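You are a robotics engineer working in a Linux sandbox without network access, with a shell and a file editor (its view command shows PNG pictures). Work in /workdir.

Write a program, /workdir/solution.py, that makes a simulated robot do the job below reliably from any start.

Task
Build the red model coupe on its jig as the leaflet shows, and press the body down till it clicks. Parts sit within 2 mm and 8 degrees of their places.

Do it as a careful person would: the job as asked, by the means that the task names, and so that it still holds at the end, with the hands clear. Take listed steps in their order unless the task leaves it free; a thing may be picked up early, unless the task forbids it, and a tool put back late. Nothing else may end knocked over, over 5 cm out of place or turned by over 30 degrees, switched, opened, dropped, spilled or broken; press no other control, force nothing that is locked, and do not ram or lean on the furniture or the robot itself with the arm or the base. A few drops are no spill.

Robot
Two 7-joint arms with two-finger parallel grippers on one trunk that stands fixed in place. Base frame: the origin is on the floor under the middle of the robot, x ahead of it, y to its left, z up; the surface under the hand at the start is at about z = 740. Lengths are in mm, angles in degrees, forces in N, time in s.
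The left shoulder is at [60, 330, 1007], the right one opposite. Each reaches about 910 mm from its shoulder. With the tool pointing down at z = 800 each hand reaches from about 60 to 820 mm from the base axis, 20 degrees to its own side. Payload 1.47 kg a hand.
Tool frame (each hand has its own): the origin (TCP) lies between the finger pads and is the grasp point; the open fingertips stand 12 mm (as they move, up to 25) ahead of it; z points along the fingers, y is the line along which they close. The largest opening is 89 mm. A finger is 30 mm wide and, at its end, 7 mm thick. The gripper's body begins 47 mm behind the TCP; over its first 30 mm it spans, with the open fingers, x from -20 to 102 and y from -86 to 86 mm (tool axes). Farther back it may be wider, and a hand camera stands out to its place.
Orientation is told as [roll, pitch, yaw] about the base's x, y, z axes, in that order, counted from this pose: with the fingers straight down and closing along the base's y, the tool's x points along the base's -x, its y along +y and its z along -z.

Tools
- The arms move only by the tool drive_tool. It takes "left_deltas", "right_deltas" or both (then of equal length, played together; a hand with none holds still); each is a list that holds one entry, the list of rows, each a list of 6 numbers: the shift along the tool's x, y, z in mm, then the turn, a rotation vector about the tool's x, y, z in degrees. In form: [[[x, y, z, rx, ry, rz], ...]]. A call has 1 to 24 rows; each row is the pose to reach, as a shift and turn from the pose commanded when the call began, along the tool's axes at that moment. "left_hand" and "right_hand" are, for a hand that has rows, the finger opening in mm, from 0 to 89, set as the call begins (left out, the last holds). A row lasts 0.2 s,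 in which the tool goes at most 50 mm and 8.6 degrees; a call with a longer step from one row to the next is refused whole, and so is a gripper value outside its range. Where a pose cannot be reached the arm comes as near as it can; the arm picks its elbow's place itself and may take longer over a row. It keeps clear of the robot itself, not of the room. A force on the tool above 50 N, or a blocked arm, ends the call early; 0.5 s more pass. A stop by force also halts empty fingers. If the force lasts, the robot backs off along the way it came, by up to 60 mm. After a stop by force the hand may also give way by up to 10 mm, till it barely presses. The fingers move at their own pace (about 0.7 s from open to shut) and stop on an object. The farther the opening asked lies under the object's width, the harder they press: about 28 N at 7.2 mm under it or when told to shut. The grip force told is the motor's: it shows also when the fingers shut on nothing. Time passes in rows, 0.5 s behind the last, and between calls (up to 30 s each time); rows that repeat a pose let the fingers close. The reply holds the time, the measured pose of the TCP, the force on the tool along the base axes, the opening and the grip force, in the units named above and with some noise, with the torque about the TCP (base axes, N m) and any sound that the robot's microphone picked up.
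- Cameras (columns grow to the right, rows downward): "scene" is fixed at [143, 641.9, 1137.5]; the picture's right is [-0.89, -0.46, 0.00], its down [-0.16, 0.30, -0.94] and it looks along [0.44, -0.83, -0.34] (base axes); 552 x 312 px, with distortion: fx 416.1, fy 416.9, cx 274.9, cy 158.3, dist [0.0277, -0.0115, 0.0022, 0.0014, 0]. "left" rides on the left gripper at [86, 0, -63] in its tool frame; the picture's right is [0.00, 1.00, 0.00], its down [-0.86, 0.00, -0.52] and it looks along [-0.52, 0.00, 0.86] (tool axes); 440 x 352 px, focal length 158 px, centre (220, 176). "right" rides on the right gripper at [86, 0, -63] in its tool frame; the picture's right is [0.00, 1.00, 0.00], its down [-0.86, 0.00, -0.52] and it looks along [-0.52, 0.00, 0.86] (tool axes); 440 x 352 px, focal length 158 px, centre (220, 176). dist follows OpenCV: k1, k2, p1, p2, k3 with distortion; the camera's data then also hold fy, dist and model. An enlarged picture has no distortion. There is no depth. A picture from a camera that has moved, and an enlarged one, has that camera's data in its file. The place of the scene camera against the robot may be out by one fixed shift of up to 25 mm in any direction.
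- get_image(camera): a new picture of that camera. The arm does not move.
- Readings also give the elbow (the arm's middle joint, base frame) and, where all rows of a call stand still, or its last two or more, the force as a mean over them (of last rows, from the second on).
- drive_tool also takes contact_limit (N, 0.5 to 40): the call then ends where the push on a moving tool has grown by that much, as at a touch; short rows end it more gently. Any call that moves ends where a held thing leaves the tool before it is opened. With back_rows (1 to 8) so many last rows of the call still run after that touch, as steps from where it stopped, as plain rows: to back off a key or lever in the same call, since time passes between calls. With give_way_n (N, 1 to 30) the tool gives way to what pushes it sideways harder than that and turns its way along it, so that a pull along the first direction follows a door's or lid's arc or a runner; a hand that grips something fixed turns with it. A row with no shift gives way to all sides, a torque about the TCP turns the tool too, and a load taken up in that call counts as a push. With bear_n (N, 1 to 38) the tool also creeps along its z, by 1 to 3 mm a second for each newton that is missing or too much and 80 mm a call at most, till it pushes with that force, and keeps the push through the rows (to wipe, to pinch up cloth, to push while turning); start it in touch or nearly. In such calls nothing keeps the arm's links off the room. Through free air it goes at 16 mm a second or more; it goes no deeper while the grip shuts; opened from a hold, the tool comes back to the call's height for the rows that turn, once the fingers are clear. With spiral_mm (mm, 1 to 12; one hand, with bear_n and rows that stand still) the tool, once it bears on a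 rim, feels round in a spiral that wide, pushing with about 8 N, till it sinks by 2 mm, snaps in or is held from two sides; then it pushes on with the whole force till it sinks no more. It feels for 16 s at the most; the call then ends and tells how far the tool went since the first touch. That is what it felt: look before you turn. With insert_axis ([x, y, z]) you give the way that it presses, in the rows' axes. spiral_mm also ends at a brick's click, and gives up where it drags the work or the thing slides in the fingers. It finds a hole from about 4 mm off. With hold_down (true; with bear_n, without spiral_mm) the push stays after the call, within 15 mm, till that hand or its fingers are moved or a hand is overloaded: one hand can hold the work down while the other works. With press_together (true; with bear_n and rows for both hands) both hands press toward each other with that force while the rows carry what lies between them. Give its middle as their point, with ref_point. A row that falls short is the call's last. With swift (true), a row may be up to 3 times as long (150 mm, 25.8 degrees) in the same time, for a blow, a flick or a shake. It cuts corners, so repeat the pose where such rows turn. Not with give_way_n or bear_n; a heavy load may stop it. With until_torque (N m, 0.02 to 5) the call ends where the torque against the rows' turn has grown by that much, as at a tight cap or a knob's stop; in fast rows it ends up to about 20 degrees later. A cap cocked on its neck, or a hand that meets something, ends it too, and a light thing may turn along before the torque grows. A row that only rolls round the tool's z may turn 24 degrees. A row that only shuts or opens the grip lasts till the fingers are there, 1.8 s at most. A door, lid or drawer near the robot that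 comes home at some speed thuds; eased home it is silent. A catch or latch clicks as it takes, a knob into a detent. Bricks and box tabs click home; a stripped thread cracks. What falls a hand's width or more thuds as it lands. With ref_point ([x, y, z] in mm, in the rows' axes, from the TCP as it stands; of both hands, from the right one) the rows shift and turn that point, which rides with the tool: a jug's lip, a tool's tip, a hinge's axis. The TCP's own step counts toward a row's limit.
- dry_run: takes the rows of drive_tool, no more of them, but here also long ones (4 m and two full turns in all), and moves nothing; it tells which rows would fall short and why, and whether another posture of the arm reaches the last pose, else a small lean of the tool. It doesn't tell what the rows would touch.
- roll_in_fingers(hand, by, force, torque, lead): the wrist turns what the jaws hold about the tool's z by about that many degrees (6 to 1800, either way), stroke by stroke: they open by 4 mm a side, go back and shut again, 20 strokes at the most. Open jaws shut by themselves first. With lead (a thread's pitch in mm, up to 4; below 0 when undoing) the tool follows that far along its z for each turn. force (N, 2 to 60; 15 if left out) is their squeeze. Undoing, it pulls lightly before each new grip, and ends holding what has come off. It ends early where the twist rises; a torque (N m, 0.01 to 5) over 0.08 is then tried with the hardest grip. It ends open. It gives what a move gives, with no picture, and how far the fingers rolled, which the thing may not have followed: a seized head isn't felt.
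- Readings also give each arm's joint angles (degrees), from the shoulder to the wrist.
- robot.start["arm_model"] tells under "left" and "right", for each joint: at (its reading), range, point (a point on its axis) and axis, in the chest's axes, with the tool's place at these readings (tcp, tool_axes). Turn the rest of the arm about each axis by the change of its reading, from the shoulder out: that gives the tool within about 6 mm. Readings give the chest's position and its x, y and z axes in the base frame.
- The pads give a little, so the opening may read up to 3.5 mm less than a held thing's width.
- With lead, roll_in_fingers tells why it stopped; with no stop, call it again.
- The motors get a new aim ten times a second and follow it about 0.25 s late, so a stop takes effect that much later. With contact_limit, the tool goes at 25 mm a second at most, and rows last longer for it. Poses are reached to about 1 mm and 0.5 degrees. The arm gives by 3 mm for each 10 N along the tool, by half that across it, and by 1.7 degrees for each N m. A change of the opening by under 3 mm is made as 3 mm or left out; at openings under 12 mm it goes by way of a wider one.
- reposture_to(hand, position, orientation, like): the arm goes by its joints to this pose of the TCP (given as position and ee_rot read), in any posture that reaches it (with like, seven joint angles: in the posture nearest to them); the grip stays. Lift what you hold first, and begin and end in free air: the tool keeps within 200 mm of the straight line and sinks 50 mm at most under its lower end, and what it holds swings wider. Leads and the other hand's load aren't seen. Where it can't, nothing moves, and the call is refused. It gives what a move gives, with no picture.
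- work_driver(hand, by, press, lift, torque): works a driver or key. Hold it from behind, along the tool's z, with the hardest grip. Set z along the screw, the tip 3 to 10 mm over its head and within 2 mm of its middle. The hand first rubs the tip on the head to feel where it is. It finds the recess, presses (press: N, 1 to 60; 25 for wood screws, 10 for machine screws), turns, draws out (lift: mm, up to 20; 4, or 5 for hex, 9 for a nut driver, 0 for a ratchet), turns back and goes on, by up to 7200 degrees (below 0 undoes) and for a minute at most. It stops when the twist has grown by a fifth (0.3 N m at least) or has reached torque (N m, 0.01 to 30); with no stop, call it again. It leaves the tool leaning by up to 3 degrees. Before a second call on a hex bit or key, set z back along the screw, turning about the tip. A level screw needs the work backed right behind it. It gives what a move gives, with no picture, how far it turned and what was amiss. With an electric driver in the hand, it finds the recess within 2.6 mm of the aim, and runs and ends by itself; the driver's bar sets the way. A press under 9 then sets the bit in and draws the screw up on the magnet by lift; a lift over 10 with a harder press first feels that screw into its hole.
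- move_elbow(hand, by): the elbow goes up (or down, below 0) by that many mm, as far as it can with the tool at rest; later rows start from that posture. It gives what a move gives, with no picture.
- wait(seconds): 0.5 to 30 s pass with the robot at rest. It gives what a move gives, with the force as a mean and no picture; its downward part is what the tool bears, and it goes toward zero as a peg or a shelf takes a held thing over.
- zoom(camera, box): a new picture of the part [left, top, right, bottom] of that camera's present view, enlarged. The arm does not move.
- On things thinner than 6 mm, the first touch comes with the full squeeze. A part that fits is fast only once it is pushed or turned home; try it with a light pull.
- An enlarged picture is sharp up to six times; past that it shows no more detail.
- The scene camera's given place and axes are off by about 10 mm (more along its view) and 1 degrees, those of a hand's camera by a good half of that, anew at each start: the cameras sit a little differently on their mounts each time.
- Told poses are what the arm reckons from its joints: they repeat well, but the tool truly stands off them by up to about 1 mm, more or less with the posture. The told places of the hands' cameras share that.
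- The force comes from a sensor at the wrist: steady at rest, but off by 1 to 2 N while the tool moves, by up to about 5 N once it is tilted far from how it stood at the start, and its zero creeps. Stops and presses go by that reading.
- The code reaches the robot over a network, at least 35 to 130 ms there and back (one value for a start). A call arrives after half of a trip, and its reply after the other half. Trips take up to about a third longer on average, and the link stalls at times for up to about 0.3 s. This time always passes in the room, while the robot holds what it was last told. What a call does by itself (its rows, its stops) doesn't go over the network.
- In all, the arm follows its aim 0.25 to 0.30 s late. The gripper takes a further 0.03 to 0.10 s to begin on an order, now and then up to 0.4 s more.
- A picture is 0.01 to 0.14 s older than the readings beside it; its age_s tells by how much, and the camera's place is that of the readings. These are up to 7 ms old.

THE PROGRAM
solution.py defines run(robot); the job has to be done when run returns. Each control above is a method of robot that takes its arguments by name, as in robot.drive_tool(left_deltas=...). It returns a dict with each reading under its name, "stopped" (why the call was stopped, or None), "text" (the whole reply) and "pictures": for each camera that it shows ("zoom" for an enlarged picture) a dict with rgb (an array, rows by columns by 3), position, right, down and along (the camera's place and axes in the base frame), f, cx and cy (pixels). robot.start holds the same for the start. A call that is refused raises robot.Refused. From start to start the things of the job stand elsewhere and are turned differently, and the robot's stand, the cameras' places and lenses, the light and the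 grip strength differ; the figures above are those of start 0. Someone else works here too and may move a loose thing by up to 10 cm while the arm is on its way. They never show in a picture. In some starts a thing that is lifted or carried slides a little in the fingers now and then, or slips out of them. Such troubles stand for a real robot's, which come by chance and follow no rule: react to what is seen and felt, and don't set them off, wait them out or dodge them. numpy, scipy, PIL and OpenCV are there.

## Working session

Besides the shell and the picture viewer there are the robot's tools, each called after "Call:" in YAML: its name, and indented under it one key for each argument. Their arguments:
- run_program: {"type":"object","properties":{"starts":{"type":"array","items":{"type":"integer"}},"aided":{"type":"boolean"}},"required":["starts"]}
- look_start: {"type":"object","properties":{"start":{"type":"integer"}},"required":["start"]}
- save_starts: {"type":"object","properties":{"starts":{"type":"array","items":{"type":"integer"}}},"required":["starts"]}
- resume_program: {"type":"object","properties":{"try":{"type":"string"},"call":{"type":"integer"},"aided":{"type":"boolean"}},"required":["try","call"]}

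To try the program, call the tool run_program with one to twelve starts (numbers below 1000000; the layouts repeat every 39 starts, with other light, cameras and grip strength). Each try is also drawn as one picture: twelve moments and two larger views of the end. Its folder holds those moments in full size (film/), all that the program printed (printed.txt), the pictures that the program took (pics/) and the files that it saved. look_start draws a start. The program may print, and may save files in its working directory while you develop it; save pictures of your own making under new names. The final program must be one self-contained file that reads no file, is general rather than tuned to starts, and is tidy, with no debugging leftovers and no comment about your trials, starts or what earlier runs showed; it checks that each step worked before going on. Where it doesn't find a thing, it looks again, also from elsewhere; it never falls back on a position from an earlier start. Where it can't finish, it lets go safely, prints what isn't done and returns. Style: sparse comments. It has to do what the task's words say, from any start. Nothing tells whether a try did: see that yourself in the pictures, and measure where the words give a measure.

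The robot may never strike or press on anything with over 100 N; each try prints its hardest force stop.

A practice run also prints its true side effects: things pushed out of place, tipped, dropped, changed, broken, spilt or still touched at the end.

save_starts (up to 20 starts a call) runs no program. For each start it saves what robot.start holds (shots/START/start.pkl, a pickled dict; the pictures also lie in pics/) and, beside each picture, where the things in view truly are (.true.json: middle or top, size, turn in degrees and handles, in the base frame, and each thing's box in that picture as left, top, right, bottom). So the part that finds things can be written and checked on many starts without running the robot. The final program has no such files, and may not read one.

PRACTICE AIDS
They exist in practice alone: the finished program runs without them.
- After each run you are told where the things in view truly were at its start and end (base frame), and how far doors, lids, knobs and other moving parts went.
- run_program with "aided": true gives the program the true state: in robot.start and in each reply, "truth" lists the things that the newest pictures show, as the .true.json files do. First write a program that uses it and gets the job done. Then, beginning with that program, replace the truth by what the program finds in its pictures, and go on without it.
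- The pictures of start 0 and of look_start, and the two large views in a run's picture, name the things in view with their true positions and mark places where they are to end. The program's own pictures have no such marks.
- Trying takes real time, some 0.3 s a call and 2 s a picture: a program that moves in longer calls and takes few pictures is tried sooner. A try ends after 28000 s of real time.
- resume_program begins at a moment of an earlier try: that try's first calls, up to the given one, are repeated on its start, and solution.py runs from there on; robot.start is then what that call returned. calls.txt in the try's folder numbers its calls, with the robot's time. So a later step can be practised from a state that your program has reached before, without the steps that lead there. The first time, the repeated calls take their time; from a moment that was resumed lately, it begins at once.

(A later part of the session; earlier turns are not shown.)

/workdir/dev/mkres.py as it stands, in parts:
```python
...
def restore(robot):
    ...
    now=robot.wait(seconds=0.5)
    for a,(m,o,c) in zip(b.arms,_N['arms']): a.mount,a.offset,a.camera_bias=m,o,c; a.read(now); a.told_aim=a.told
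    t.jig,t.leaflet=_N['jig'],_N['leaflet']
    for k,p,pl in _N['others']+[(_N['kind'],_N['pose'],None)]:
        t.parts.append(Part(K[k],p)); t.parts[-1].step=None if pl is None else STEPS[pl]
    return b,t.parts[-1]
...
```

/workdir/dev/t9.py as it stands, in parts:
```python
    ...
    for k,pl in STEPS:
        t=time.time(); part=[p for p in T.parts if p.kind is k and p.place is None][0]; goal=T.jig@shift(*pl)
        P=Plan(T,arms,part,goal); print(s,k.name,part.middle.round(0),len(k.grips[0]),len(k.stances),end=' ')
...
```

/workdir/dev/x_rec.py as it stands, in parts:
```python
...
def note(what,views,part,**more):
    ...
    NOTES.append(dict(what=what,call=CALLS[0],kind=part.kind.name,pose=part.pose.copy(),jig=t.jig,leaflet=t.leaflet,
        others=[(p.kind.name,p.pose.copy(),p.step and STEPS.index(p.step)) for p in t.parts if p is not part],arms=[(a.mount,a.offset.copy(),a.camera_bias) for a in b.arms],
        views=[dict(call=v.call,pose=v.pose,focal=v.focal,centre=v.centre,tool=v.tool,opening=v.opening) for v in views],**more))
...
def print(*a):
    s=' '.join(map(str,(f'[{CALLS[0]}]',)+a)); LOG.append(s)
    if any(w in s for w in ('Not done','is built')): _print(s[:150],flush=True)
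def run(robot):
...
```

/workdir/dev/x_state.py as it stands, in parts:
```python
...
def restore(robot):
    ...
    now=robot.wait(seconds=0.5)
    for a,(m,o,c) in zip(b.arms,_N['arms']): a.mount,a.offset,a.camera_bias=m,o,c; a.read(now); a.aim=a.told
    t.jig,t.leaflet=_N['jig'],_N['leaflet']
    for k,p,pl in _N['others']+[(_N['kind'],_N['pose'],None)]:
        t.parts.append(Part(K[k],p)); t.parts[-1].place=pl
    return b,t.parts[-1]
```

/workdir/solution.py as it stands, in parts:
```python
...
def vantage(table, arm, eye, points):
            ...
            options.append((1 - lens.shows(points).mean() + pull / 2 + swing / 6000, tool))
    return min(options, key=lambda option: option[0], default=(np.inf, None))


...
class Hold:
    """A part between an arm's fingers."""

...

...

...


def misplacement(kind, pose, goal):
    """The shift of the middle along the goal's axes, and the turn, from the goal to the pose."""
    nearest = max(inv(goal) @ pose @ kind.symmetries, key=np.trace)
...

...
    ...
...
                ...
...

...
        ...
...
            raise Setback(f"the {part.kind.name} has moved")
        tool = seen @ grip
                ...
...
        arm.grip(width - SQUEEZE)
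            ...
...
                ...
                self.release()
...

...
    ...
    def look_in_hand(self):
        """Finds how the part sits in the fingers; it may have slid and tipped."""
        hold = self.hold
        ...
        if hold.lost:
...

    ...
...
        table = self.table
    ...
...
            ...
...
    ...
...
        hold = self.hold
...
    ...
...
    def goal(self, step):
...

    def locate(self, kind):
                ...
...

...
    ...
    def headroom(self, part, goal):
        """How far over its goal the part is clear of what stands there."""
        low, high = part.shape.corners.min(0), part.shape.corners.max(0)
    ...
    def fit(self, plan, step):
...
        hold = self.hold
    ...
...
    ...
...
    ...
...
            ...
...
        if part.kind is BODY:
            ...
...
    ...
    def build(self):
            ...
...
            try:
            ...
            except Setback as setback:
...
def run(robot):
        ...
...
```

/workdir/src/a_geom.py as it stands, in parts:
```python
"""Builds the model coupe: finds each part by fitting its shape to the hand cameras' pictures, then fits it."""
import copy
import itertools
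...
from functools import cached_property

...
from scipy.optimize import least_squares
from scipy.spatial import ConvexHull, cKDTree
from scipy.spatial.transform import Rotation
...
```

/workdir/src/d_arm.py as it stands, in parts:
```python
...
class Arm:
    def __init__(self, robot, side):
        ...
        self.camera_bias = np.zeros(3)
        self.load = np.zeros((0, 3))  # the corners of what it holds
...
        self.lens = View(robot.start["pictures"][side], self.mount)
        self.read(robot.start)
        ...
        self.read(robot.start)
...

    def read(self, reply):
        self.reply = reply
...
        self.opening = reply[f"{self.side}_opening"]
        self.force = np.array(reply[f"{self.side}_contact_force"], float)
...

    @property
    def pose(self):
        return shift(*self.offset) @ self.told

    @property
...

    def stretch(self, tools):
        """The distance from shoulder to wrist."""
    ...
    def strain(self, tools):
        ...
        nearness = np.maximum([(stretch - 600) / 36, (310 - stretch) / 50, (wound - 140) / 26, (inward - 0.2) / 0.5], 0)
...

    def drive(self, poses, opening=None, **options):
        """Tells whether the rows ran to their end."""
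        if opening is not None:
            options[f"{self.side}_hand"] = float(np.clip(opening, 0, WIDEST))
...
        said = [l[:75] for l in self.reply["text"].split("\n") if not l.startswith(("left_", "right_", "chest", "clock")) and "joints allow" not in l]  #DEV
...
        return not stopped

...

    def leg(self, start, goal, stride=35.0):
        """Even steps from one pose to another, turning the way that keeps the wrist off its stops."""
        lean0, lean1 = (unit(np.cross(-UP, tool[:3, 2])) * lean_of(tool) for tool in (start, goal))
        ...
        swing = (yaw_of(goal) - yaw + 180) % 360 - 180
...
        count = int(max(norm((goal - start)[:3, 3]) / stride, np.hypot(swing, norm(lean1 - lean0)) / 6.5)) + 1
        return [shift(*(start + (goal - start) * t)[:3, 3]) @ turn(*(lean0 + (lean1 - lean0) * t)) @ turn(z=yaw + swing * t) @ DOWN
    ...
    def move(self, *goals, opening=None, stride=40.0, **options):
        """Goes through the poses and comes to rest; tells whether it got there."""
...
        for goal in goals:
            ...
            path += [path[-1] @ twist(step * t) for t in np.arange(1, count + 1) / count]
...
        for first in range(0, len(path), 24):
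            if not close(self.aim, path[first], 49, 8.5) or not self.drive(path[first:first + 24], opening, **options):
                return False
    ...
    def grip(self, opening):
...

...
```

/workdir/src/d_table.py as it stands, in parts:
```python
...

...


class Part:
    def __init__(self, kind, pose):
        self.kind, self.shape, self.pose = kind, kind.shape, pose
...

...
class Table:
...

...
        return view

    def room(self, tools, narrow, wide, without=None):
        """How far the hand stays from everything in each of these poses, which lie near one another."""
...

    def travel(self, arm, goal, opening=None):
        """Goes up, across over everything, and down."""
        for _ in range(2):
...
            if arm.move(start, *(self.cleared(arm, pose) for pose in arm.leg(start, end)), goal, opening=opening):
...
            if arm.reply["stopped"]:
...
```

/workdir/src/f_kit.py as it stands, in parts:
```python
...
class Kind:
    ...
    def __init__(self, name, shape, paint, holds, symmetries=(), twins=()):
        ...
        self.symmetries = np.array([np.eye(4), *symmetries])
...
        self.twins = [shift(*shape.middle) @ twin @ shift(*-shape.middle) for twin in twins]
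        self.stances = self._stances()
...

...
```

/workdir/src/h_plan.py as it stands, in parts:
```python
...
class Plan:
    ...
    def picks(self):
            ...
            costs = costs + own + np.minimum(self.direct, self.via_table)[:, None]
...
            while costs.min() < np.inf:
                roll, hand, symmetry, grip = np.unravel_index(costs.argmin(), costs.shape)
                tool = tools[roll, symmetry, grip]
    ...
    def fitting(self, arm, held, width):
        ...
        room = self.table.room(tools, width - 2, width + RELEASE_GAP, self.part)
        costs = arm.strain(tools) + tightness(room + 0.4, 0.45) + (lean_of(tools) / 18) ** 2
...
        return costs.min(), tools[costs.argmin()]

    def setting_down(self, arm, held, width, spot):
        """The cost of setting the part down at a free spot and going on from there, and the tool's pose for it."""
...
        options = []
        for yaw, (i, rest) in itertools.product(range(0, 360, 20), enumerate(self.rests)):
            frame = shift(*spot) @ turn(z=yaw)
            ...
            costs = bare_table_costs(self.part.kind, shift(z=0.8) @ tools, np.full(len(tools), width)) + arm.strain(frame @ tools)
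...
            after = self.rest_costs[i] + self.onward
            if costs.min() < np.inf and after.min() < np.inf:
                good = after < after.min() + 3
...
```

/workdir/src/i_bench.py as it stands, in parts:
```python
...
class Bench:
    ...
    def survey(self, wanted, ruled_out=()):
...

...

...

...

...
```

View /workdir/dev/v.png

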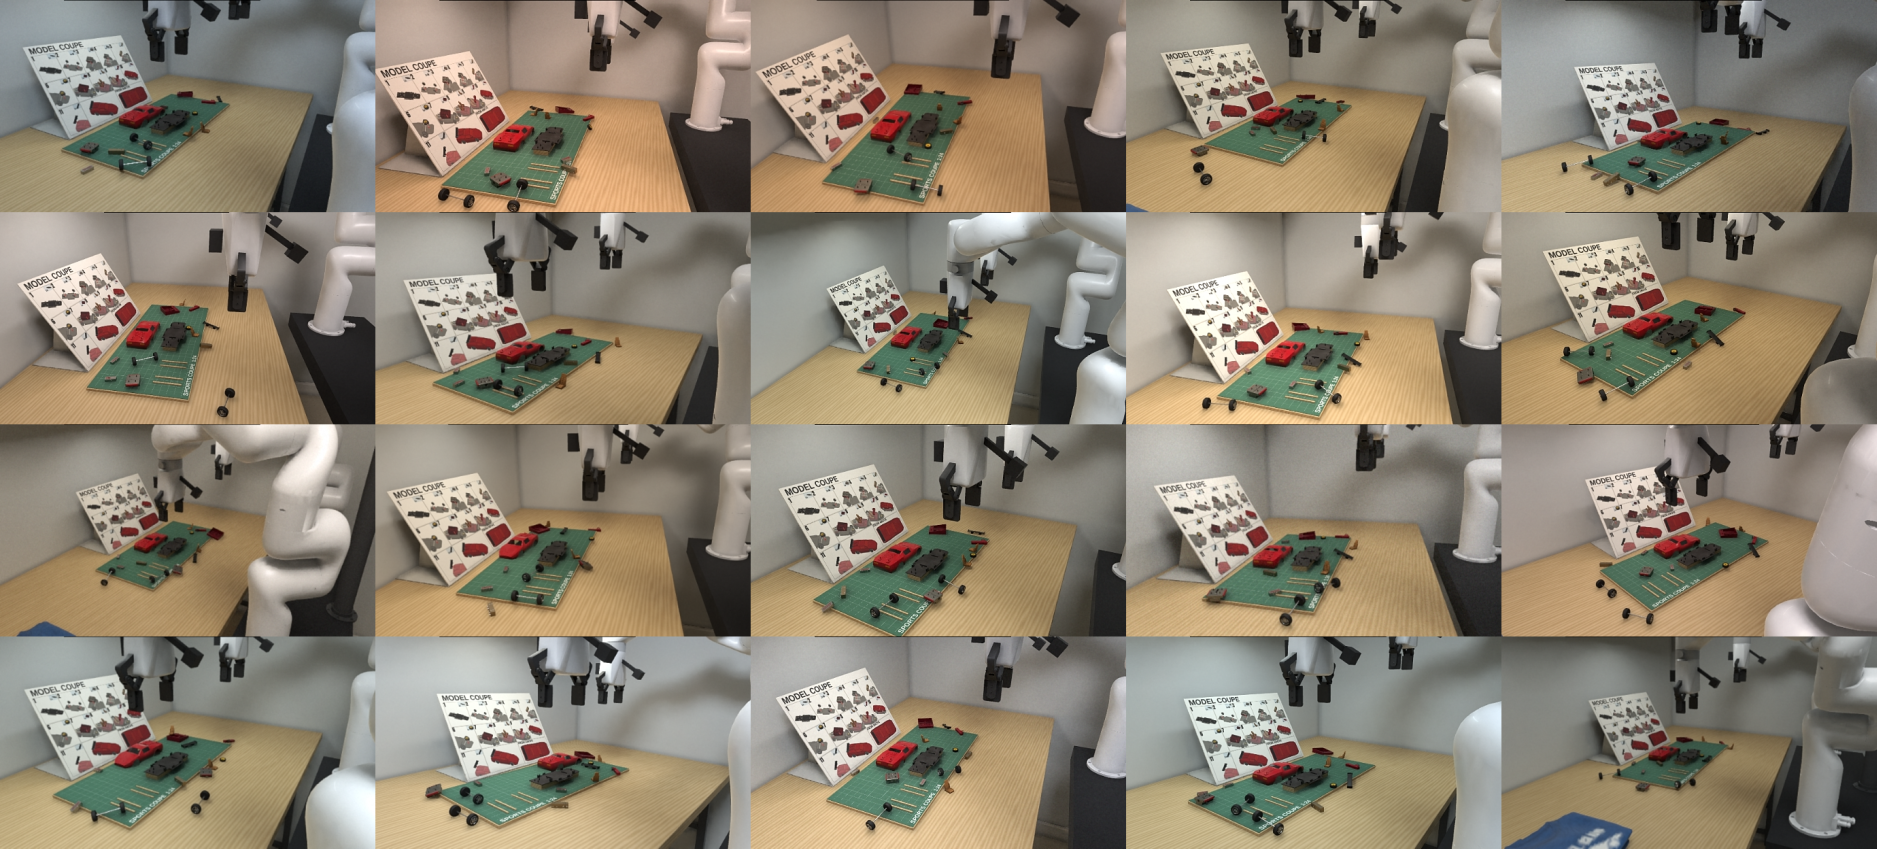

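```bash
cd /workdir && cat > dev/e.py <<'E'
from ed import *
sub('d_arm.py','''        self.load = np.zeros((0, 3))  # the corners of what it holds
''','''        self.load = np.zeros((0, 3))  # the corners of what it holds
        self.barred = []  # poses that it failed to reach
        self.heard = ""
''')
sub('d_arm.py','''        self.reply = reply
''','''        self.reply = reply
        self.heard += str(reply.get("heard", ""))
''')
sub('d_arm.py','''        return np.where(nearness.max(0) < 1, (nearness ** 2).sum(0), np.inf)
''','''        reached = nearness.max(0) < 1
        for pose in self.barred:
            reached &= (abs(tools - pose)[..., :3, :] > (0.12, 0.12, 0.12, 45)).any((-1, -2))
        return np.where(reached, (nearness ** 2).sum(0), np.inf)
''')
between('d_arm.py','    def rows(self, poses):','    def leg','''    def drive(self, poses, opening=None, **options):
        """Tells whether the rows ran to their end."""
        if opening is not None:
            options[f"{self.side}_hand"] = float(np.clip(opening, 0, WIDEST))
        rows = np.array([untwist(inv(self.aim) @ pose) for pose in poses])
        stopped = self.read(self.robot.drive_tool(**{f"{self.side}_deltas": [rows.tolist()]}, **options))["stopped"]
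        said = [l[:75] for l in self.reply["text"].split("\\n") if not l.startswith(("left_", "right_", "chest", "clock")) and "joints allow" not in l]  #DEV
        if said: print("   said", said, self.force)  #DEV
        self.told_aim, start = self.told_aim @ twist(rows[-1]), self.told_aim
        if stopped:  # the aim is left on the rows' line, as far along as the tool got
            line = np.vstack([np.linspace(a, b, 30) for a, b in zip([0 * rows[0], *rows], rows)])
            self.told_aim = start @ twist(line[norm(line - untwist(inv(start) @ self.told), axis=1).argmin()])
        if not close(self.aim, self.pose, 2.5 + 0.7 * norm(self.force), 2):
            self.told_aim, self.arrivals = self.told, 1
        return not stopped

    def arrive(self):
        """At rest in free air the tool stands, on average, where it is aimed."""
        self.arrivals = min(self.arrivals + 1, 10)
        self.told_aim = self.told_aim @ twist(untwist(inv(self.aim) @ self.pose) / self.arrivals)

''')
sub('d_arm.py','''        self.aim, self.arrivals = self.told, 1  # the commanded pose, which rows start from, as averaged over arrivals
''','''        self.told_aim, self.arrivals = self.told, 1
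''')
sub('d_arm.py','''    def stretch(self''','''    @property
    def aim(self):
        """The pose last commanded, which the next rows start from."""
        return shift(*self.offset) @ self.told_aim

    def stretch(self''')
sub('d_arm.py','path = [shift(*self.offset) @ self.aim]','path = [self.aim]')
sub('d_arm.py','self.drive([shift(*self.offset) @ self.aim] * 2, opening)','self.drive([self.aim] * 2, opening)')
sub('d_arm.py','path = path[1:] + path[-1:]','path = path[1:] + 3 * path[-1:]')
sub('d_arm.py','close(self.pose, path[first], 49, 8.5)','close(self.aim, path[first], 49, 8.5)')
sub('d_arm.py','''        wound = self.wrist_turn(start) + swing + self.bearing(start) - self.bearing(goal)
        swing -= 360 * (int(wound > 365) - int(wound < -5))
''','''        wound = 180 + self.sign * self.reply[f"{self.side}_joint angles"][6] + swing + self.bearing(start) - self.bearing(goal)
        swing += 360 * round((self.wrist_turn(goal) - wound) / 360)
''')
between('d_table.py','    def travel',None,'''    def travel(self, arm, goal, opening=None):
        """Goes up, across over everything, and down."""
        for _ in range(2):
            start, end = self.cleared(arm, arm.aim), self.cleared(arm, goal)
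            if opening is not None and abs(opening - arm.opening) > 2 and not close(start, arm.aim, 3, 1):
                arm.move(start)
            if arm.move(start, *(self.cleared(arm, pose) for pose in arm.leg(start, end)), goal, opening=opening):
                return arm.arrive()
            print("  travel fell short", untwist(inv(goal) @ arm.pose).round(1), arm.reply[f"{arm.side}_joint angles"], arm.stretch(goal).round(), arm.wrist_turn(goal).round(), lean_of(goal).round())  #DEV
            if arm.reply["stopped"]:
                raise Setback(f"the {arm.side} arm was stopped on its way")
        arm.barred.append(goal)
        raise OutOfReach(f"the {arm.side} arm did not get there")
''')
sub('d_table.py','''class Part:''','''class OutOfReach(Setback):
    """Another pose may serve."""


class Part:''')
sub('d_table.py','''        self.place = None  # on the floor pan, once it is fitted
''','''        self.step = None  # that it was fitted in
        self.clarity = 0.0  # how well its edges showed at the last close look
''')
between('f_kit.py','# The leaflet\'s steps',None,'''Step = namedtuple("Step", "kind base place")  # a part, the part that it goes on (None: the floor pan) and its place there
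STEPS = [Step(AXLE, None, (-51, 0, 4.2)), Step(AXLE, None, (56, 0, 4.2)), Step(ENGINE, None, (-53.36, 0, 0)),
         Step(PLENUM, ENGINE, (0.35, 10, 14.5)), Step(PLENUM, ENGINE, (0.35, -10, 14.5)), Step(SILENCER, None, (-82, 0, 0)),
         Step(SPARE, None, (75, 0, 0)), Step(TUB, None, (3, 0, 0)), Step(SEAT, TUB, (-8.1, 16, 1.6)), Step(SEAT, TUB, (-8.1, -16, 1.6)),
         Step(DASHBOARD, TUB, (26.5, 0, 9.8)), Step(BODY, None, (0, 0, -1.7)), Step(WING, BODY, (-80, 0, 31))]
''')
sub('a_geom.py','from functools','from collections import namedtuple\nfrom functools')
sub('h_plan.py','''        costs = arm.strain(tools) + tightness(room + 0.4, 0.45) + (lean_of(tools) / 18) ** 2
''','''        costs = arm.strain(tools) + tightness(room + 0.4, 0.45) + (lean_of(tools) / 18) ** 2
        costs += abs(arm.wrist_turn(tools) - arm.wrist_turn(arm.pose)) / 300
''')
# ---- bench
sub('i_bench.py','part.place is not None','part.step'); sub('i_bench.py','p.place is None','not p.step')
sub('i_bench.py','''[(p.kind.name, p.middle.round().tolist()) for''','''*[p.kind.name[:4] + "%d,%d" % tuple(p.middle[:2]) for''')
between('i_bench.py','    def look_at',None,'''    def look_at(self, arm, part, border):
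        view = arm.look(apply(part.pose, part.shape.corners), border)
        return self.table.hiding(view, part.shape, part.pose)

    def tour(self, part, count, arm=None):
        """Takes a camera to places close by the part, in directions well apart; yields the arm at each."""
        first = arm or self.nearer_arm(part.middle)
        taken = []
        for arm in sorted(self.arms, key=lambda other: other is not first):
            options = self.viewpoints(arm, part) if len(taken) < count else []
            while options and len(taken) < count:
                costs = [cost + abs(arm.wrist_turn(tool) - arm.wrist_turn(arm.pose)) / 1500 + direction[2]
                         + 3 * sum(np.exp(-angle(direction, other) / 25) for other in taken) for tool, direction, cost in options]
                tool, direction, _ = options.pop(int(np.argmin(costs)))
                with suppress(OutOfReach):
                    self.go(arm, tool, WIDEST)
                    taken.append(direction)
                    yield arm
        if not taken:
            raise Setback(f"no camera gets near the {part.kind.name}")

    def examine(self, part):
        """Settles how the part lies; tells whether it is there at all."""
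        kind, shape, jig = part.kind, part.shape, self.table.jig
        views = [self.look_at(arm, part, 14) for arm in self.tour(part, 3)]
        guesses = [search(shape, views, [part.pose @ twin], lattice(7, 0.7, (-2, 0, 2)), 0.5, 1)[0] for twin in [np.eye(4)] + kind.twins]
        for stance in kind.stances:
            guesses += search(shape, views, ways_to_lie(kind, [stance], part.middle, jig), lattice(7, 0.7), 0.6, 2)
        fits = [refine(shape, views, pose, (2, 1.5, 1, 0.6, 0.4), most=250) for pose in guesses]
        scores = [edge_gain(shape, views, pose) * (1 + 0.05 * (pose[2, 2] > 0.8)) for pose in fits]
        part.pose = fits[int(np.argmax(scores))]
        part.clarity = edge_support(shape, views, part.pose)
        print("examine", kind.name, np.sort(np.round(scores).astype(int))[::-1][:5], part.clarity.round(2), part.middle.round(1), round(angle(part.pose[:3, 2], UP)))  #DEV
        note("examine", views, part)  #DEV
        return part.clarity > 0.36
''')
sub('a_geom.py','from functools','from contextlib import suppress\nfrom functools')
sub('a_geom.py','import itertools\n','import copy\nimport itertools\n')
sub('d_table.py','''    def room(self''','''    def hiding(self, view, shape, pose):
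        """The view with the fingers and everything on the table in its way, but for this one thing."""
        view = copy.copy(view)
        view.blockers = view.blockers[:2] + [(other, shift(z=-1.0) @ at) for other, at in self.things() if other is not shape or at is not pose]
        return view

    def room(self''')
for f in('x_rec.py',): sub('/workdir/dev/'+f,'p.place)','p.step and STEPS.index(p.step))')
sub('/workdir/dev/mkres.py',"t.parts[-1].place=pl","t.parts[-1].step=None if pl is None else STEPS[pl]")
sub('/workdir/dev/mkres.py',"a.aim=a.told","a.told_aim=a.told")
E
python3 dev/e.py
cat > src/j_hands.py <<'E'
from i_bench import *  #DEV

# ---------------------------------------------------------------- handling a part

SQUEEZE = 8.0  # how far under a part's width the fingers are told to shut
TOUCH = 4.0  # N


class Hold:
    """A part between an arm's fingers."""

    def __init__(self, arm, part, held):
        self.arm, self.part, self.width = arm, part, arm.opening
        self.set(held)

    def set(self, held):
        self.held, self.part.pose = held, self.arm.pose @ held
        self.arm.load = apply(held, self.part.shape.corners)

    @property
    def lost(self):
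        return self.arm.opening < max(self.width - 5, 1.5)


def misplacement(kind, pose, goal):
    """The shift of the middle along the goal's axes, and the turn, from the goal to the pose."""
    nearest = max(inv(goal) @ pose @ kind.symmetries, key=np.trace)
    spin = untwist(nearest)[3:] * kind.turns_that_matter
    return np.r_[apply(nearest, kind.shape.middle) - kind.shape.middle, spin]


class Hands(Bench):
    def __init__(self, robot):
        super().__init__(robot)
        self.hold = None

    def approach(self, plan):
        for arm, tool, held, width in itertools.islice(plan.picks(), 6):
            with suppress(OutOfReach):
                self.go(arm, tool @ shift(z=-28), min(width + PICK_GAP, WIDEST))
                return arm, inv(plan.part.pose) @ tool, held, width
        raise Setback(f"no way was found to take the {plan.part.kind.name}")

    def pick(self, plan, wary):
        part = plan.part
        arm, grip, held, width = self.approach(plan)
        view = self.look_at(arm, part, 8)
        seen = best_fit(part.shape, [view], [part.pose], lattice(2, 0.35), (1, 1, 0.02, 0.02, 0.02, 0.1))
        print("pre", (seen - part.pose)[:3, 3].round(1), edge_support(part.shape, [view], seen).round(2))  #DEV
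        part.pose = seen
        note("pre", [view], part)  #DEV
        if edge_support(part.shape, [view], seen) < (0.7 if wary else 0.45) * part.clarity:
            raise Setback(f"the {part.kind.name} has moved")
        tool = seen @ grip
        if not (arm.move(tool @ shift(z=-16), stride=4, contact_limit=TOUCH) and arm.move(tool, stride=1.5, contact_limit=TOUCH)):
            if not close(arm.pose, tool, 1.8, 2):
                arm.move(tool @ shift(z=-28), stride=10)
                part.failed_grips.append(tool)
                raise Setback(f"the fingers did not get down to the {part.kind.name}")
        arm.grip(width - SQUEEZE)
        astray = apply(inv(arm.pose) @ tool, 20 * UP) - 20 * UP
        print("grip", arm.opening, width, astray.round(1), arm.force)  #DEV
        self.hold = Hold(arm, part, shift(astray[0], 0, astray[2]) @ held)
        if abs(arm.opening - width) > 3:
            self.release(width + PICK_GAP)
            part.failed_grips.append(tool)
            raise Setback(f"the fingers missed the {part.kind.name}")
        aside = self.way_out(part, tool, width)
        if not arm.move(shift(*aside) @ tool, shift(*aside + 14 * UP) @ tool, stride=4, contact_limit=3 * TOUCH) and not self.hold.lost:
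            if arm.reply["stopped"]:
                self.release()
                raise Setback(f"the {part.kind.name} did not come free")

    def way_out(self, part, tool, width):
        """The shift that frees the part from under whatever overhangs it."""
        cloud = apply(part.pose, part.shape.skin[:200])
        things = [(shape, inv(pose)) for shape, pose in self.table.things(part)]

        def clear(shifts):
            points = (cloud + shifts[:, None]).reshape(-1, 3)
            return all(shape.distance(apply(into, points)).min() > 0.3 for shape, into in things)

        rise = np.arange(9, 36, 3)[:, None] * UP
        if not clear(rise):
            for distance, yaw in itertools.product((5, 10, 18, 30), range(0, 360, 30)):
                aside = apply(turn(z=yaw), [distance, 0, 2])
                if clear(np.vstack([np.linspace(2 * UP, aside, 4), aside * 0.8 + rise])):
                    if self.table.room(np.array([shift(*aside) @ tool]), width, width, part)[0] > 1:
                        return aside
        return np.zeros(3)

    def look_in_hand(self):
        """Finds how the part sits in the fingers; it may have slid and tipped."""
        hold = self.hold
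        arm, part, shape = hold.arm, hold.part, hold.part.shape
        hold.set(hold.held)
        view = self.look_at(arm, part, 9)
        tip = view.tool @ shift(z=tip_reach(arm.opening) - 3)
        expected = view.tool @ hold.held
        down = unit(np.cross(tip[:3, 1], np.cross(tip[:3, 1], UP)))
        shifts = lattice(1.05, 0.35) @ tip[:3, :3].T
        for tippings in (range(-12, 13, 4), range(-90, 91, 5)):
            guesses = [shift(*down * slid) @ tip @ turn(y=tipped) @ inv(tip) @ expected for tipped in tippings for slid in np.arange(-6, 11, 1.5)]
            pose = best_fit(shape, [view], guesses, shifts, (0.1, 1, 3, 1, 2, 2), view.tool, expected)
            support = edge_support(shape, [view], pose)
            if support > 0.75 * part.clarity:
                break
        print("hand", (apply(inv(view.tool) @ pose, shape.middle) - apply(hold.held, shape.middle)).round(1), untwist(inv(view.tool) @ pose @ inv(hold.held))[3:].round(1), support.round(2))  #DEV
        if support > 0.3:
            hold.set(inv(view.tool) @ pose)
        note("hand", [view], part)  #DEV
        if hold.lost:
            raise Setback(f"the {part.kind.name} slipped out of the fingers")

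    def release(self, opening=None):
        hold, self.hold = self.hold, None
        arm = hold.arm
        hold.set(hold.held)
        arm.load = np.zeros((0, 3))
        arm.grip(opening or hold.width + RELEASE_GAP + 0.3)
        arm.move(arm.aim @ shift(z=-22), stride=3, contact_limit=2 * TOUCH)

    def free_spot(self, part):
        """A level place, well clear of everything, where both arms can work."""
        table = self.table
        local = lattice(300, 15) + [0, 0, MAT_Z]
        beyond = beyond_board(local).max(1)
        local[beyond > 0, 2] = TABLE_Z
        spots = apply(table.jig, local)
        cloud = np.vstack([apply(pose, shape.cloud[::5]) for shape, pose in table.things(part) if shape is not BOARD]
                          + [apply(table.jig, BOARD.cloud[BOARD.cloud[:, 2] > MAT_Z + 1])])
        room = np.minimum(cKDTree(cloud[:, :2]).query(spots[:, :2])[0], np.where(beyond > 0, beyond + 10, 30 - beyond))
        costs = 5 * np.maximum(part.shape.radius + 70 - room, 0) + norm(spots[:, :2] - (450, 0), axis=1)
        return spots[np.where(spots[:, 0] > 390, costs, np.inf).argmin()]

    def set_down(self, plan):
        hold = self.hold
        arm, spot = hold.arm, self.free_spot(hold.part)
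        for _ in range(3):
            cost, tool = plan.setting_down(arm, hold.held, hold.width, spot)
            print("set down", round(cost, 1), spot.round(), lean_of(tool).round())  #DEV
            with suppress(OutOfReach):
                self.go(arm, shift(z=12) @ tool)
                rest = tool @ hold.held
                self.look_in_hand()
                if close(tool @ hold.held, rest, 12, 6):
                    break
        self.touch_down(spot[2])

    def touch_down(self, level):
        arm = self.hold.arm
        height = apply(arm.aim, arm.load)[:, 2].min() - level
        if height < 16 or arm.move(shift(z=12 - height) @ arm.aim, stride=5, contact_limit=TOUCH):
            arm.move(shift(z=level - 1.5 - apply(arm.aim, arm.load)[:, 2].min()) @ arm.aim, stride=1, contact_limit=0.6 * TOUCH)
        self.release()

    def let_go(self):
        """Leaves the hands empty after a setback."""
        hold = self.hold
        if hold and not hold.lost:
            spot = self.free_spot(hold.part)
            with suppress(Setback):
                self.go(hold.arm, shift(*spot + 30 * UP - apply(hold.arm.aim, hold.arm.load).min(0)) @ hold.arm.aim)
            if not hold.lost:
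                self.touch_down(spot[2])
        if self.hold:
            print("LOST", hold.part.kind.name, apply(inv(self.table.jig) @ hold.arm.pose @ hold.held, hold.part.shape.middle).round())  #DEV
            self.release()
E
cat > src/k_build.py <<'E'
from j_hands import *  #DEV

# ---------------------------------------------------------------- building

ROOF = (0, 0, 40.6)  # on the body, between its catches
HARDEST_PRESS = 42.0  # N


class Builder(Hands):
    def __init__(self, robot):
        super().__init__(robot)
        self.clicked = False

    def steps_left(self):
        return [step for step in STEPS if not any(part.step == step for part in self.table.parts)]

    def base(self, step):
        """The shape and the pose of what the step's part goes on."""
        return next(((part.shape, part.pose) for part in self.table.parts if part.step and part.kind is step.base), (PAN, self.table.jig))

    def goal(self, step):
        return self.base(step)[1] @ shift(*step.place)

    def locate(self, kind):
        ruled_out = []
        for surveys in range(4):
            if surveys:
                self.survey([step.kind for step in self.steps_left()], ruled_out)
            for part in [part for part in self.table.parts[::-1] if part.kind is kind and not part.step]:
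                spot = part.middle
                if self.examine(part):
                    return part
                if not surveys:
                    break
                ruled_out.append((kind, spot))
        raise Stuck(f"no {kind.name} was found")

    def sight(self, arm, step):
        """Trues the arm's readings against what the part goes on, close by its place."""
        (shape, pose), goal = self.base(step), self.goal(step)
        near = shape.points[norm(shape.points - step.place, axis=1) < step.kind.shape.radius + 35]
        view = self.table.hiding(arm.look(apply(pose, near), 4), shape, pose)
        seen = best_fit(shape, [view], [pose], lattice(3, 0.5), (1, 1, 0.05, 0.01, 0.01, 0.1))
        got, due = edge_tally(shape, [view], seen)
        print("sight", (apply(seen, step.place) - goal[:3, 3]).round(1), round(got), round(got / due, 2))  #DEV
        note("sight", [view], self.hold.part, seen=seen, base=step.base and step.base.name)  #DEV
        if got > max(0.3 * due, 20):
            arm.offset = arm.offset + goal[:3, 3] - apply(seen, step.place)

    def headroom(self, part, goal):
        """How far over its goal the part is clear of what stands there."""
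        low, high = part.shape.corners.min(0), part.shape.corners.max(0)
        points = np.vstack([apply(inv(goal) @ pose, shape.cloud) for shape, pose in self.table.things(part)])
        beneath = ((points > low - 2) & (points < high + 2))[:, :2].all(1)
        return max(points[beneath, 2].max(initial=low[2]) - low[2], 5)

    def fit(self, plan, step):
        """Lowers the held part into its place and lets go; tells whether that worked from this grip."""
        hold = self.hold
        arm, part = hold.arm, hold.part
        headroom = self.headroom(part, plan.goal)
        for aside in ((0, 0), (0, 0), (0, 0), (0.9, 0), (-0.9, 0), (0, 0.9), (0, -0.9)):
            cost, tool = plan.fitting(arm, hold.held, hold.width)
            if cost > REGRIP_COST + 1 and cost >= plan.setting_down(arm, hold.held, hold.width, self.free_spot(part))[0]:
                return False
            if not close(arm.pose, shift(z=headroom + 9) @ tool, 8, 10):
                try:
                    self.go(arm, shift(z=headroom + 9) @ tool)
                except OutOfReach:
                    continue
            hold.set(hold.held)
            self.sight(arm, step)
            self.look_in_hand()
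            now, tool = plan.fitting(arm, hold.held, hold.width)
            if now > cost + 3 or not close(arm.pose, shift(z=headroom + 9) @ tool, 20, 20):
                continue
            tool = tool @ shift(*aside)
            arm.move(shift(z=headroom + 8) @ tool, shift(z=headroom + 2) @ tool, stride=4, contact_limit=TOUCH)
            arm.move(shift(z=-0.4) @ tool, stride=1, contact_limit=TOUCH)
            self.look_in_hand()
            miss = misplacement(part.kind, part.pose, plan.goal)
            print("miss", round(now, 1), miss.round(1), arm.force)  #DEV
            if norm(miss[:2]) < 1.8 and miss[2] < 2.8 and norm(miss[3:]) < 6:
                self.release()
                return True
            arm.move(shift(z=headroom + 9) @ tool, stride=4)
        return False

    def sits(self, part, step, views):
        """Whether the views show the part in its place."""
        shape, pose = self.base(step)
        seen = refine(shape, [self.table.hiding(view, shape, pose) for view in views], pose, (1.2, 0.8, 0.5), (0.3, 0.3, 0.3, 0.01, 0.01, 0.05))
        goal = seen @ shift(*step.place)
        views = [self.table.hiding(view, part.shape, part.pose) for view in views]
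        fit = best_fit(part.shape, views, [goal, part.pose], lattice(3, 0.5, (-1, 0, 1, 2, 4)), (2, 2, 2, 4, 4, 4))
        miss, support = misplacement(part.kind, fit, goal), edge_support(part.shape, views, fit)
        print("check", part.kind.name[:5], miss.round(1), support.round(2), "base", (seen - pose)[:3, 3].round(1))  #DEV
        part.pose = fit; note("check", views, part)  #DEV
        part.pose = pose @ inv(seen) @ fit
        return support > 0.55 * part.clarity and norm(miss[:2]) < 1.9 and abs(miss[2]) < 1.5 + 1.3 * (part.kind is BODY) and norm(miss[3:]) < 5

    def check(self, part, step, arm=None):
        return any(self.sits(part, step, [self.look_at(eye, part, 16) for eye in self.tour(part, count, arm)]) for count in (2, 3))

    def press(self, body):
        """Presses on the roof with shut fingers, harder and harder, till the body clicks."""
        for along in (0, 8, -10):
            if any("snap" in arm.heard or "click" in arm.heard for arm in self.arms):
                break
            roof = apply(body.pose @ shift(along), ROOF)
            options = [(arm, arm.eased(tool_pose(roof + UP * tip_reach(0), heading(body.pose[:3, 1]) + way), roof)) for arm in self.arms for way in (0, 180)]
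            arm, tool = min(options, key=lambda option: option[0].strain(option[1]) + lean_of(option[1]) + norm(option[0].pose - option[1]) / 500)
            self.go(arm, shift(z=25) @ tool, 0)
            arm.move(shift(z=3) @ tool, stride=5, contact_limit=TOUCH)
            unloaded = arm.force
            for _ in range(30):
                push = arm.force - unloaded
                if "snap" in arm.heard or "click" in arm.heard or push[2] > HARDEST_PRESS or not arm.drive([shift(*0.3 * push[:2], -1.5) @ arm.aim] * 2):
                    break
            print("press", arm.side, push.round(1), arm.heard, (arm.pose - tool)[:3, 3].round(1))  #DEV
            arm.move(tool, shift(z=15) @ tool, stride=4)
        self.clicked = any("snap" in arm.heard or "click" in arm.heard for arm in self.arms)

    def carry_out(self, step, wary):
        print("=====", step.kind.name)  #DEV
        part = self.locate(step.kind)
        miss = misplacement(part.kind, part.pose, self.goal(step))
        arm = None
        if norm(miss[:3]) > 3.5 or not self.check(part, step):
            for other in self.arms:
                other.heard = ""
            plan = Plan(self.table, self.arms, part, self.goal(step))
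            self.pick(plan, wary)
            arm = self.hold.arm
            if not self.fit(plan, step):
                self.set_down(plan)
                return
            if not self.check(part, step, arm):
                raise Setback(f"the {part.kind.name} does not sit in its place")
        if part.kind is BODY:
            self.press(part)
            if not self.clicked:
                raise Stuck("the body does not click")
            self.check(part, step, arm)
        part.step = step

    def build(self):
        self.set_up()
        tries = dict.fromkeys(STEPS, 0)
        while self.steps_left():
            step = self.steps_left()[0]
            tries[step] += 1
            if tries[step] > 9:
                raise Stuck(f"the {step.kind.name} could not be fitted")
            try:
                self.carry_out(step, tries[step] % 3 != 0)
            except Setback as setback:
                print(f"Trying again: {setback}.")
                self.let_go()

    def clear_hands(self):
        self.let_go()
        for arm in sorted(self.arms, key=lambda arm: -arm.sign * arm.pose[1, 3]):
            with suppress(Setback):
                self.park(arm)


def run(robot):
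    builder = Builder(robot)
    try:
        builder.build()
        print("The coupe is built and its body has clicked home.")
    except (Stuck, Setback, robot.Refused) as trouble:
        print(f"Not done: {trouble}. Still to be fitted: {', '.join(step.kind.name for step in builder.steps_left())}.")
    builder.clear_hands()
E
rm src/j_build.py
python3 - <<'E'
from dev.ed import *
sub('a_geom.py','import ConvexHull','import ConvexHull, cKDTree')
sub('d_table.py','''        self.clarity = 0.0''','''        self.failed_grips = []
        self.clarity = 0.0''')
sub('f_kit.py','''        self.twins = [''','''        spins = np.array([untwist(symmetry)[3:] for symmetry in self.symmetries])
        self.turns_that_matter = ~((abs(spins) > 1) & (norm(spins, axis=1, keepdims=True) < 20)).any(0)
        self.twins = [''')
sub('h_plan.py','''            while costs.min() < np.inf:
''','''            for tool in part.failed_grips:
                costs += 3 * (abs(tools - tool)[..., :3, :] < (0.2, 0.2, 0.2, 6)).all((-1, -2))[:, None]
            while costs.min() < np.inf:
''')
sub('h_plan.py','default=(np.inf, None))','default=(np.inf, as_held))')
sub('h_plan.py','''        options = []
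        for yaw''','''        corners = apply(arm.pose @ held, self.part.shape.corners)
        as_held = shift(*spot - np.r_[corners.mean(0)[:2], corners[:, 2].min()]) @ arm.pose
        options = []
        for yaw''')
sub('h_plan.py','''            after = self.rest_costs[i] + self.onward
''','''            costs += abs(arm.wrist_turn(frame @ tools) - arm.wrist_turn(arm.pose)) / 600
            after = self.rest_costs[i] + self.onward
''')
sub('/workdir/dev/x_rec.py',"('SETBACK','cpu','Not done','done')","('Not done','is built')")
E
python3 dev/build.py dev/x_rec.py; python3 -m pyflakes solution.py 2>/dev/null | head; cd dev; python3 - <<'E'
from replay import *
from k_build import *
import time
print(AXLE.turns_that_matter,SPARE.turns_that_matter,PLENUM.turns_that_matter)
K={k.name:k for k,*_ in STEPS}
class R: pass
for s in (2,0):
    r=R(); r.start=pickle.load(open(f'../shots/{s}/start.pkl','rb')); b=Builder(r); T=b.table
    T.jig,T.leaflet,out=pickle.load(open(f'lay{s}.pkl','rb')); T.parts=[Part(K[n],p) for n,p in out]
    for st in STEPS:
        t=time.time(); part=[p for p in T.parts if p.kind is st.kind and not p.step][0]; P=Plan(T,b.arms,part,b.goal(st))
        import io,contextlib
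        with contextlib.redirect_stdout(io.StringIO()): g=next(P.picks(),None)
        if g and st.kind in (SPARE,PLENUM,BODY): print(st.kind.name,b.way_out(part,g[1],g[3]).round(),b.free_spot(part).round(),P.setting_down(g[0],g[2],g[3],b.free_spot(part))[0],b.headroom(part,P.goal),round(time.time()-t,1))
        part.pose=b.goal(st); part.step=st
E
```

```text
[ True False  True] [ True  True False] [ True  True  True]
plenum [0. 0. 0.] [451.   5. 739.] 24.97268261380694 5.7000000000001165 1.0
spare wheel [0. 0. 0.] [451.   5. 739.] 4.956282535421855 8.600000000000001 5.4
body [0. 0. 0.] [391.   5. 739.] 4.204166340272618 35.00000000000007 0.9
plenum [0. 0. 0.] [400.  11. 739.] 4.823050327178944 5.539396505491887 0.9
plenum [0. 0. 0.] [400.  11. 739.] 4.910594946018041 5.699999999999999 1.0
spare wheel [0. 0. 0.] [400.  -4. 739.] 5.006026530772775 8.6 4.7
body [0. 0. 0.] [400.  -4. 739.] 4.252452167433949 34.99999999999996 0.5
```

```bash
cd /workdir && ls && wc -l src/*.py && cat src/k_build.py
```

```text
dev
pics
runs
shots
solution.py
src
start0
  180 src/a_geom.py
  186 src/b_shapes.py
  264 src/c_fit.py
  163 src/d_arm.py
   91 src/d_table.py
  120 src/e_cal.py
   88 src/f_kit.py
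  145 src/g_find.py
   92 src/h_plan.py
  115 src/i_bench.py
  168 src/j_hands.py
  175 src/k_build.py
 1787 total
from j_hands import *  #DEV

# ---------------------------------------------------------------- building

ROOF = (0, 0, 40.6)  # on the body, between its catches
HARDEST_PRESS = 42.0  # N


class Builder(Hands):
    def __init__(self, robot):
        super().__init__(robot)
        self.clicked = False

    def steps_left(self):
        return [step for step in STEPS if not any(part.step == step for part in self.table.parts)]

    def base(self, step):
        """The shape and the pose of what the step's part goes on."""
        return next(((part.shape, part.pose) for part in self.table.parts if part.step and part.kind is step.base), (PAN, self.table.jig))

    def goal(self, step):
        return self.base(step)[1] @ shift(*step.place)

    def locate(self, kind):
        ruled_out = []
        for surveys in range(4):
            if surveys:
                self.survey([step.kind for step in self.steps_left()], ruled_out)
            for part in [part for part in self.table.parts[::-1] if part.kind is kind and not part.step]:
                spot = part.middle
                if self.examine(part):
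                    return part
                if not surveys:
                    break
                ruled_out.append((kind, spot))
        raise Stuck(f"no {kind.name} was found")

    def sight(self, arm, step):
        """Trues the arm's readings against what the part goes on, close by its place."""
        (shape, pose), goal = self.base(step), self.goal(step)
        near = shape.points[norm(shape.points - step.place, axis=1) < step.kind.shape.radius + 35]
        view = self.table.hiding(arm.look(apply(pose, near), 4), shape, pose)
        seen = best_fit(shape, [view], [pose], lattice(3, 0.5), (1, 1, 0.05, 0.01, 0.01, 0.1))
        got, due = edge_tally(shape, [view], seen)
        print("sight", (apply(seen, step.place) - goal[:3, 3]).round(1), round(got), round(got / due, 2))  #DEV
        note("sight", [view], self.hold.part, seen=seen, base=step.base and step.base.name)  #DEV
        if got > max(0.3 * due, 20):
            arm.offset = arm.offset + goal[:3, 3] - apply(seen, step.place)

    def headroom(self, part, goal):
        """How far over its goal the part is clear of what stands there."""
        low, high = part.shape.corners.min(0), part.shape.corners.max(0)
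        points = np.vstack([apply(inv(goal) @ pose, shape.cloud) for shape, pose in self.table.things(part)])
        beneath = ((points > low - 2) & (points < high + 2))[:, :2].all(1)
        return max(points[beneath, 2].max(initial=low[2]) - low[2], 5)

    def fit(self, plan, step):
        """Lowers the held part into its place and lets go; tells whether that worked from this grip."""
        hold = self.hold
        arm, part = hold.arm, hold.part
        headroom = self.headroom(part, plan.goal)
        for aside in ((0, 0), (0, 0), (0, 0), (0.9, 0), (-0.9, 0), (0, 0.9), (0, -0.9)):
            cost, tool = plan.fitting(arm, hold.held, hold.width)
            if cost > REGRIP_COST + 1 and cost >= plan.setting_down(arm, hold.held, hold.width, self.free_spot(part))[0]:
                return False
            if not close(arm.pose, shift(z=headroom + 9) @ tool, 8, 10):
                try:
                    self.go(arm, shift(z=headroom + 9) @ tool)
                except OutOfReach:
                    continue
            hold.set(hold.held)
            self.sight(arm, step)
            self.look_in_hand()
            now, tool = plan.fitting(arm, hold.held, hold.width)
            if now > cost + 3 or not close(arm.pose, shift(z=headroom + 9) @ tool, 20, 20):
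                continue
            tool = tool @ shift(*aside)
            arm.move(shift(z=headroom + 8) @ tool, shift(z=headroom + 2) @ tool, stride=4, contact_limit=TOUCH)
            arm.move(shift(z=-0.4) @ tool, stride=1, contact_limit=TOUCH)
            self.look_in_hand()
            miss = misplacement(part.kind, part.pose, plan.goal)
            print("miss", round(now, 1), miss.round(1), arm.force)  #DEV
            if norm(miss[:2]) < 1.8 and miss[2] < 2.8 and norm(miss[3:]) < 6:
                self.release()
                return True
            arm.move(shift(z=headroom + 9) @ tool, stride=4)
        return False

    def sits(self, part, step, views):
        """Whether the views show the part in its place."""
        shape, pose = self.base(step)
        seen = refine(shape, [self.table.hiding(view, shape, pose) for view in views], pose, (1.2, 0.8, 0.5), (0.3, 0.3, 0.3, 0.01, 0.01, 0.05))
        goal = seen @ shift(*step.place)
        views = [self.table.hiding(view, part.shape, part.pose) for view in views]
        fit = best_fit(part.shape, views, [goal, part.pose], lattice(3, 0.5, (-1, 0, 1, 2, 4)), (2, 2, 2, 4, 4, 4))
        miss, support = misplacement(part.kind, fit, goal), edge_support(part.shape, views, fit)
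        print("check", part.kind.name[:5], miss.round(1), support.round(2), "base", (seen - pose)[:3, 3].round(1))  #DEV
        part.pose = fit; note("check", views, part)  #DEV
        part.pose = pose @ inv(seen) @ fit
        return support > 0.55 * part.clarity and norm(miss[:2]) < 1.9 and abs(miss[2]) < 1.5 + 1.3 * (part.kind is BODY) and norm(miss[3:]) < 5

    def check(self, part, step, arm=None):
        return any(self.sits(part, step, [self.look_at(eye, part, 16) for eye in self.tour(part, count, arm)]) for count in (2, 3))

    def press(self, body):
        """Presses on the roof with shut fingers, harder and harder, till the body clicks."""
        for along in (0, 8, -10):
            if any("snap" in arm.heard or "click" in arm.heard for arm in self.arms):
                break
            roof = apply(body.pose @ shift(along), ROOF)
            options = [(arm, arm.eased(tool_pose(roof + UP * tip_reach(0), heading(body.pose[:3, 1]) + way), roof)) for arm in self.arms for way in (0, 180)]
            arm, tool = min(options, key=lambda option: option[0].strain(option[1]) + lean_of(option[1]) + norm(option[0].pose - option[1]) / 500)
            self.go(arm, shift(z=25) @ tool, 0)
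            arm.move(shift(z=3) @ tool, stride=5, contact_limit=TOUCH)
            unloaded = arm.force
            for _ in range(30):
                push = arm.force - unloaded
                if "snap" in arm.heard or "click" in arm.heard or push[2] > HARDEST_PRESS or not arm.drive([shift(*0.3 * push[:2], -1.5) @ arm.aim] * 2):
                    break
            print("press", arm.side, push.round(1), arm.heard, (arm.pose - tool)[:3, 3].round(1))  #DEV
            arm.move(tool, shift(z=15) @ tool, stride=4)
        self.clicked = any("snap" in arm.heard or "click" in arm.heard for arm in self.arms)

    def carry_out(self, step, wary):
        print("=====", step.kind.name)  #DEV
        part = self.locate(step.kind)
        miss = misplacement(part.kind, part.pose, self.goal(step))
        arm = None
        if norm(miss[:3]) > 3.5 or not self.check(part, step):
            for other in self.arms:
                other.heard = ""
            plan = Plan(self.table, self.arms, part, self.goal(step))
            self.pick(plan, wary)
            arm = self.hold.arm
            if not self.fit(plan, step):
                self.set_down(plan)
                return
            if not self.check(part, step, arm):
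                raise Setback(f"the {part.kind.name} does not sit in its place")
        if part.kind is BODY:
            self.press(part)
            if not self.clicked:
                raise Stuck("the body does not click")
            self.check(part, step, arm)
        part.step = step

    def build(self):
        self.set_up()
        tries = dict.fromkeys(STEPS, 0)
        while self.steps_left():
            step = self.steps_left()[0]
            tries[step] += 1
            if tries[step] > 9:
                raise Stuck(f"the {step.kind.name} could not be fitted")
            try:
                self.carry_out(step, tries[step] % 3 != 0)
            except Setback as setback:
                print(f"Trying again: {setback}.")
                self.let_go()

    def clear_hands(self):
        self.let_go()
        for arm in sorted(self.arms, key=lambda arm: -arm.sign * arm.pose[1, 3]):
            with suppress(Setback):
                self.park(arm)


def run(robot):
    builder = Builder(robot)
    try:
        builder.build()
        print("The coupe is built and its body has clicked home.")
    except (Stuck, Setback, robot.Refused) as trouble:
        print(f"Not done: {trouble}. Still to be fitted: {', '.join(step.kind.name for step in builder.steps_left())}.")
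    builder.clear_hands()
```

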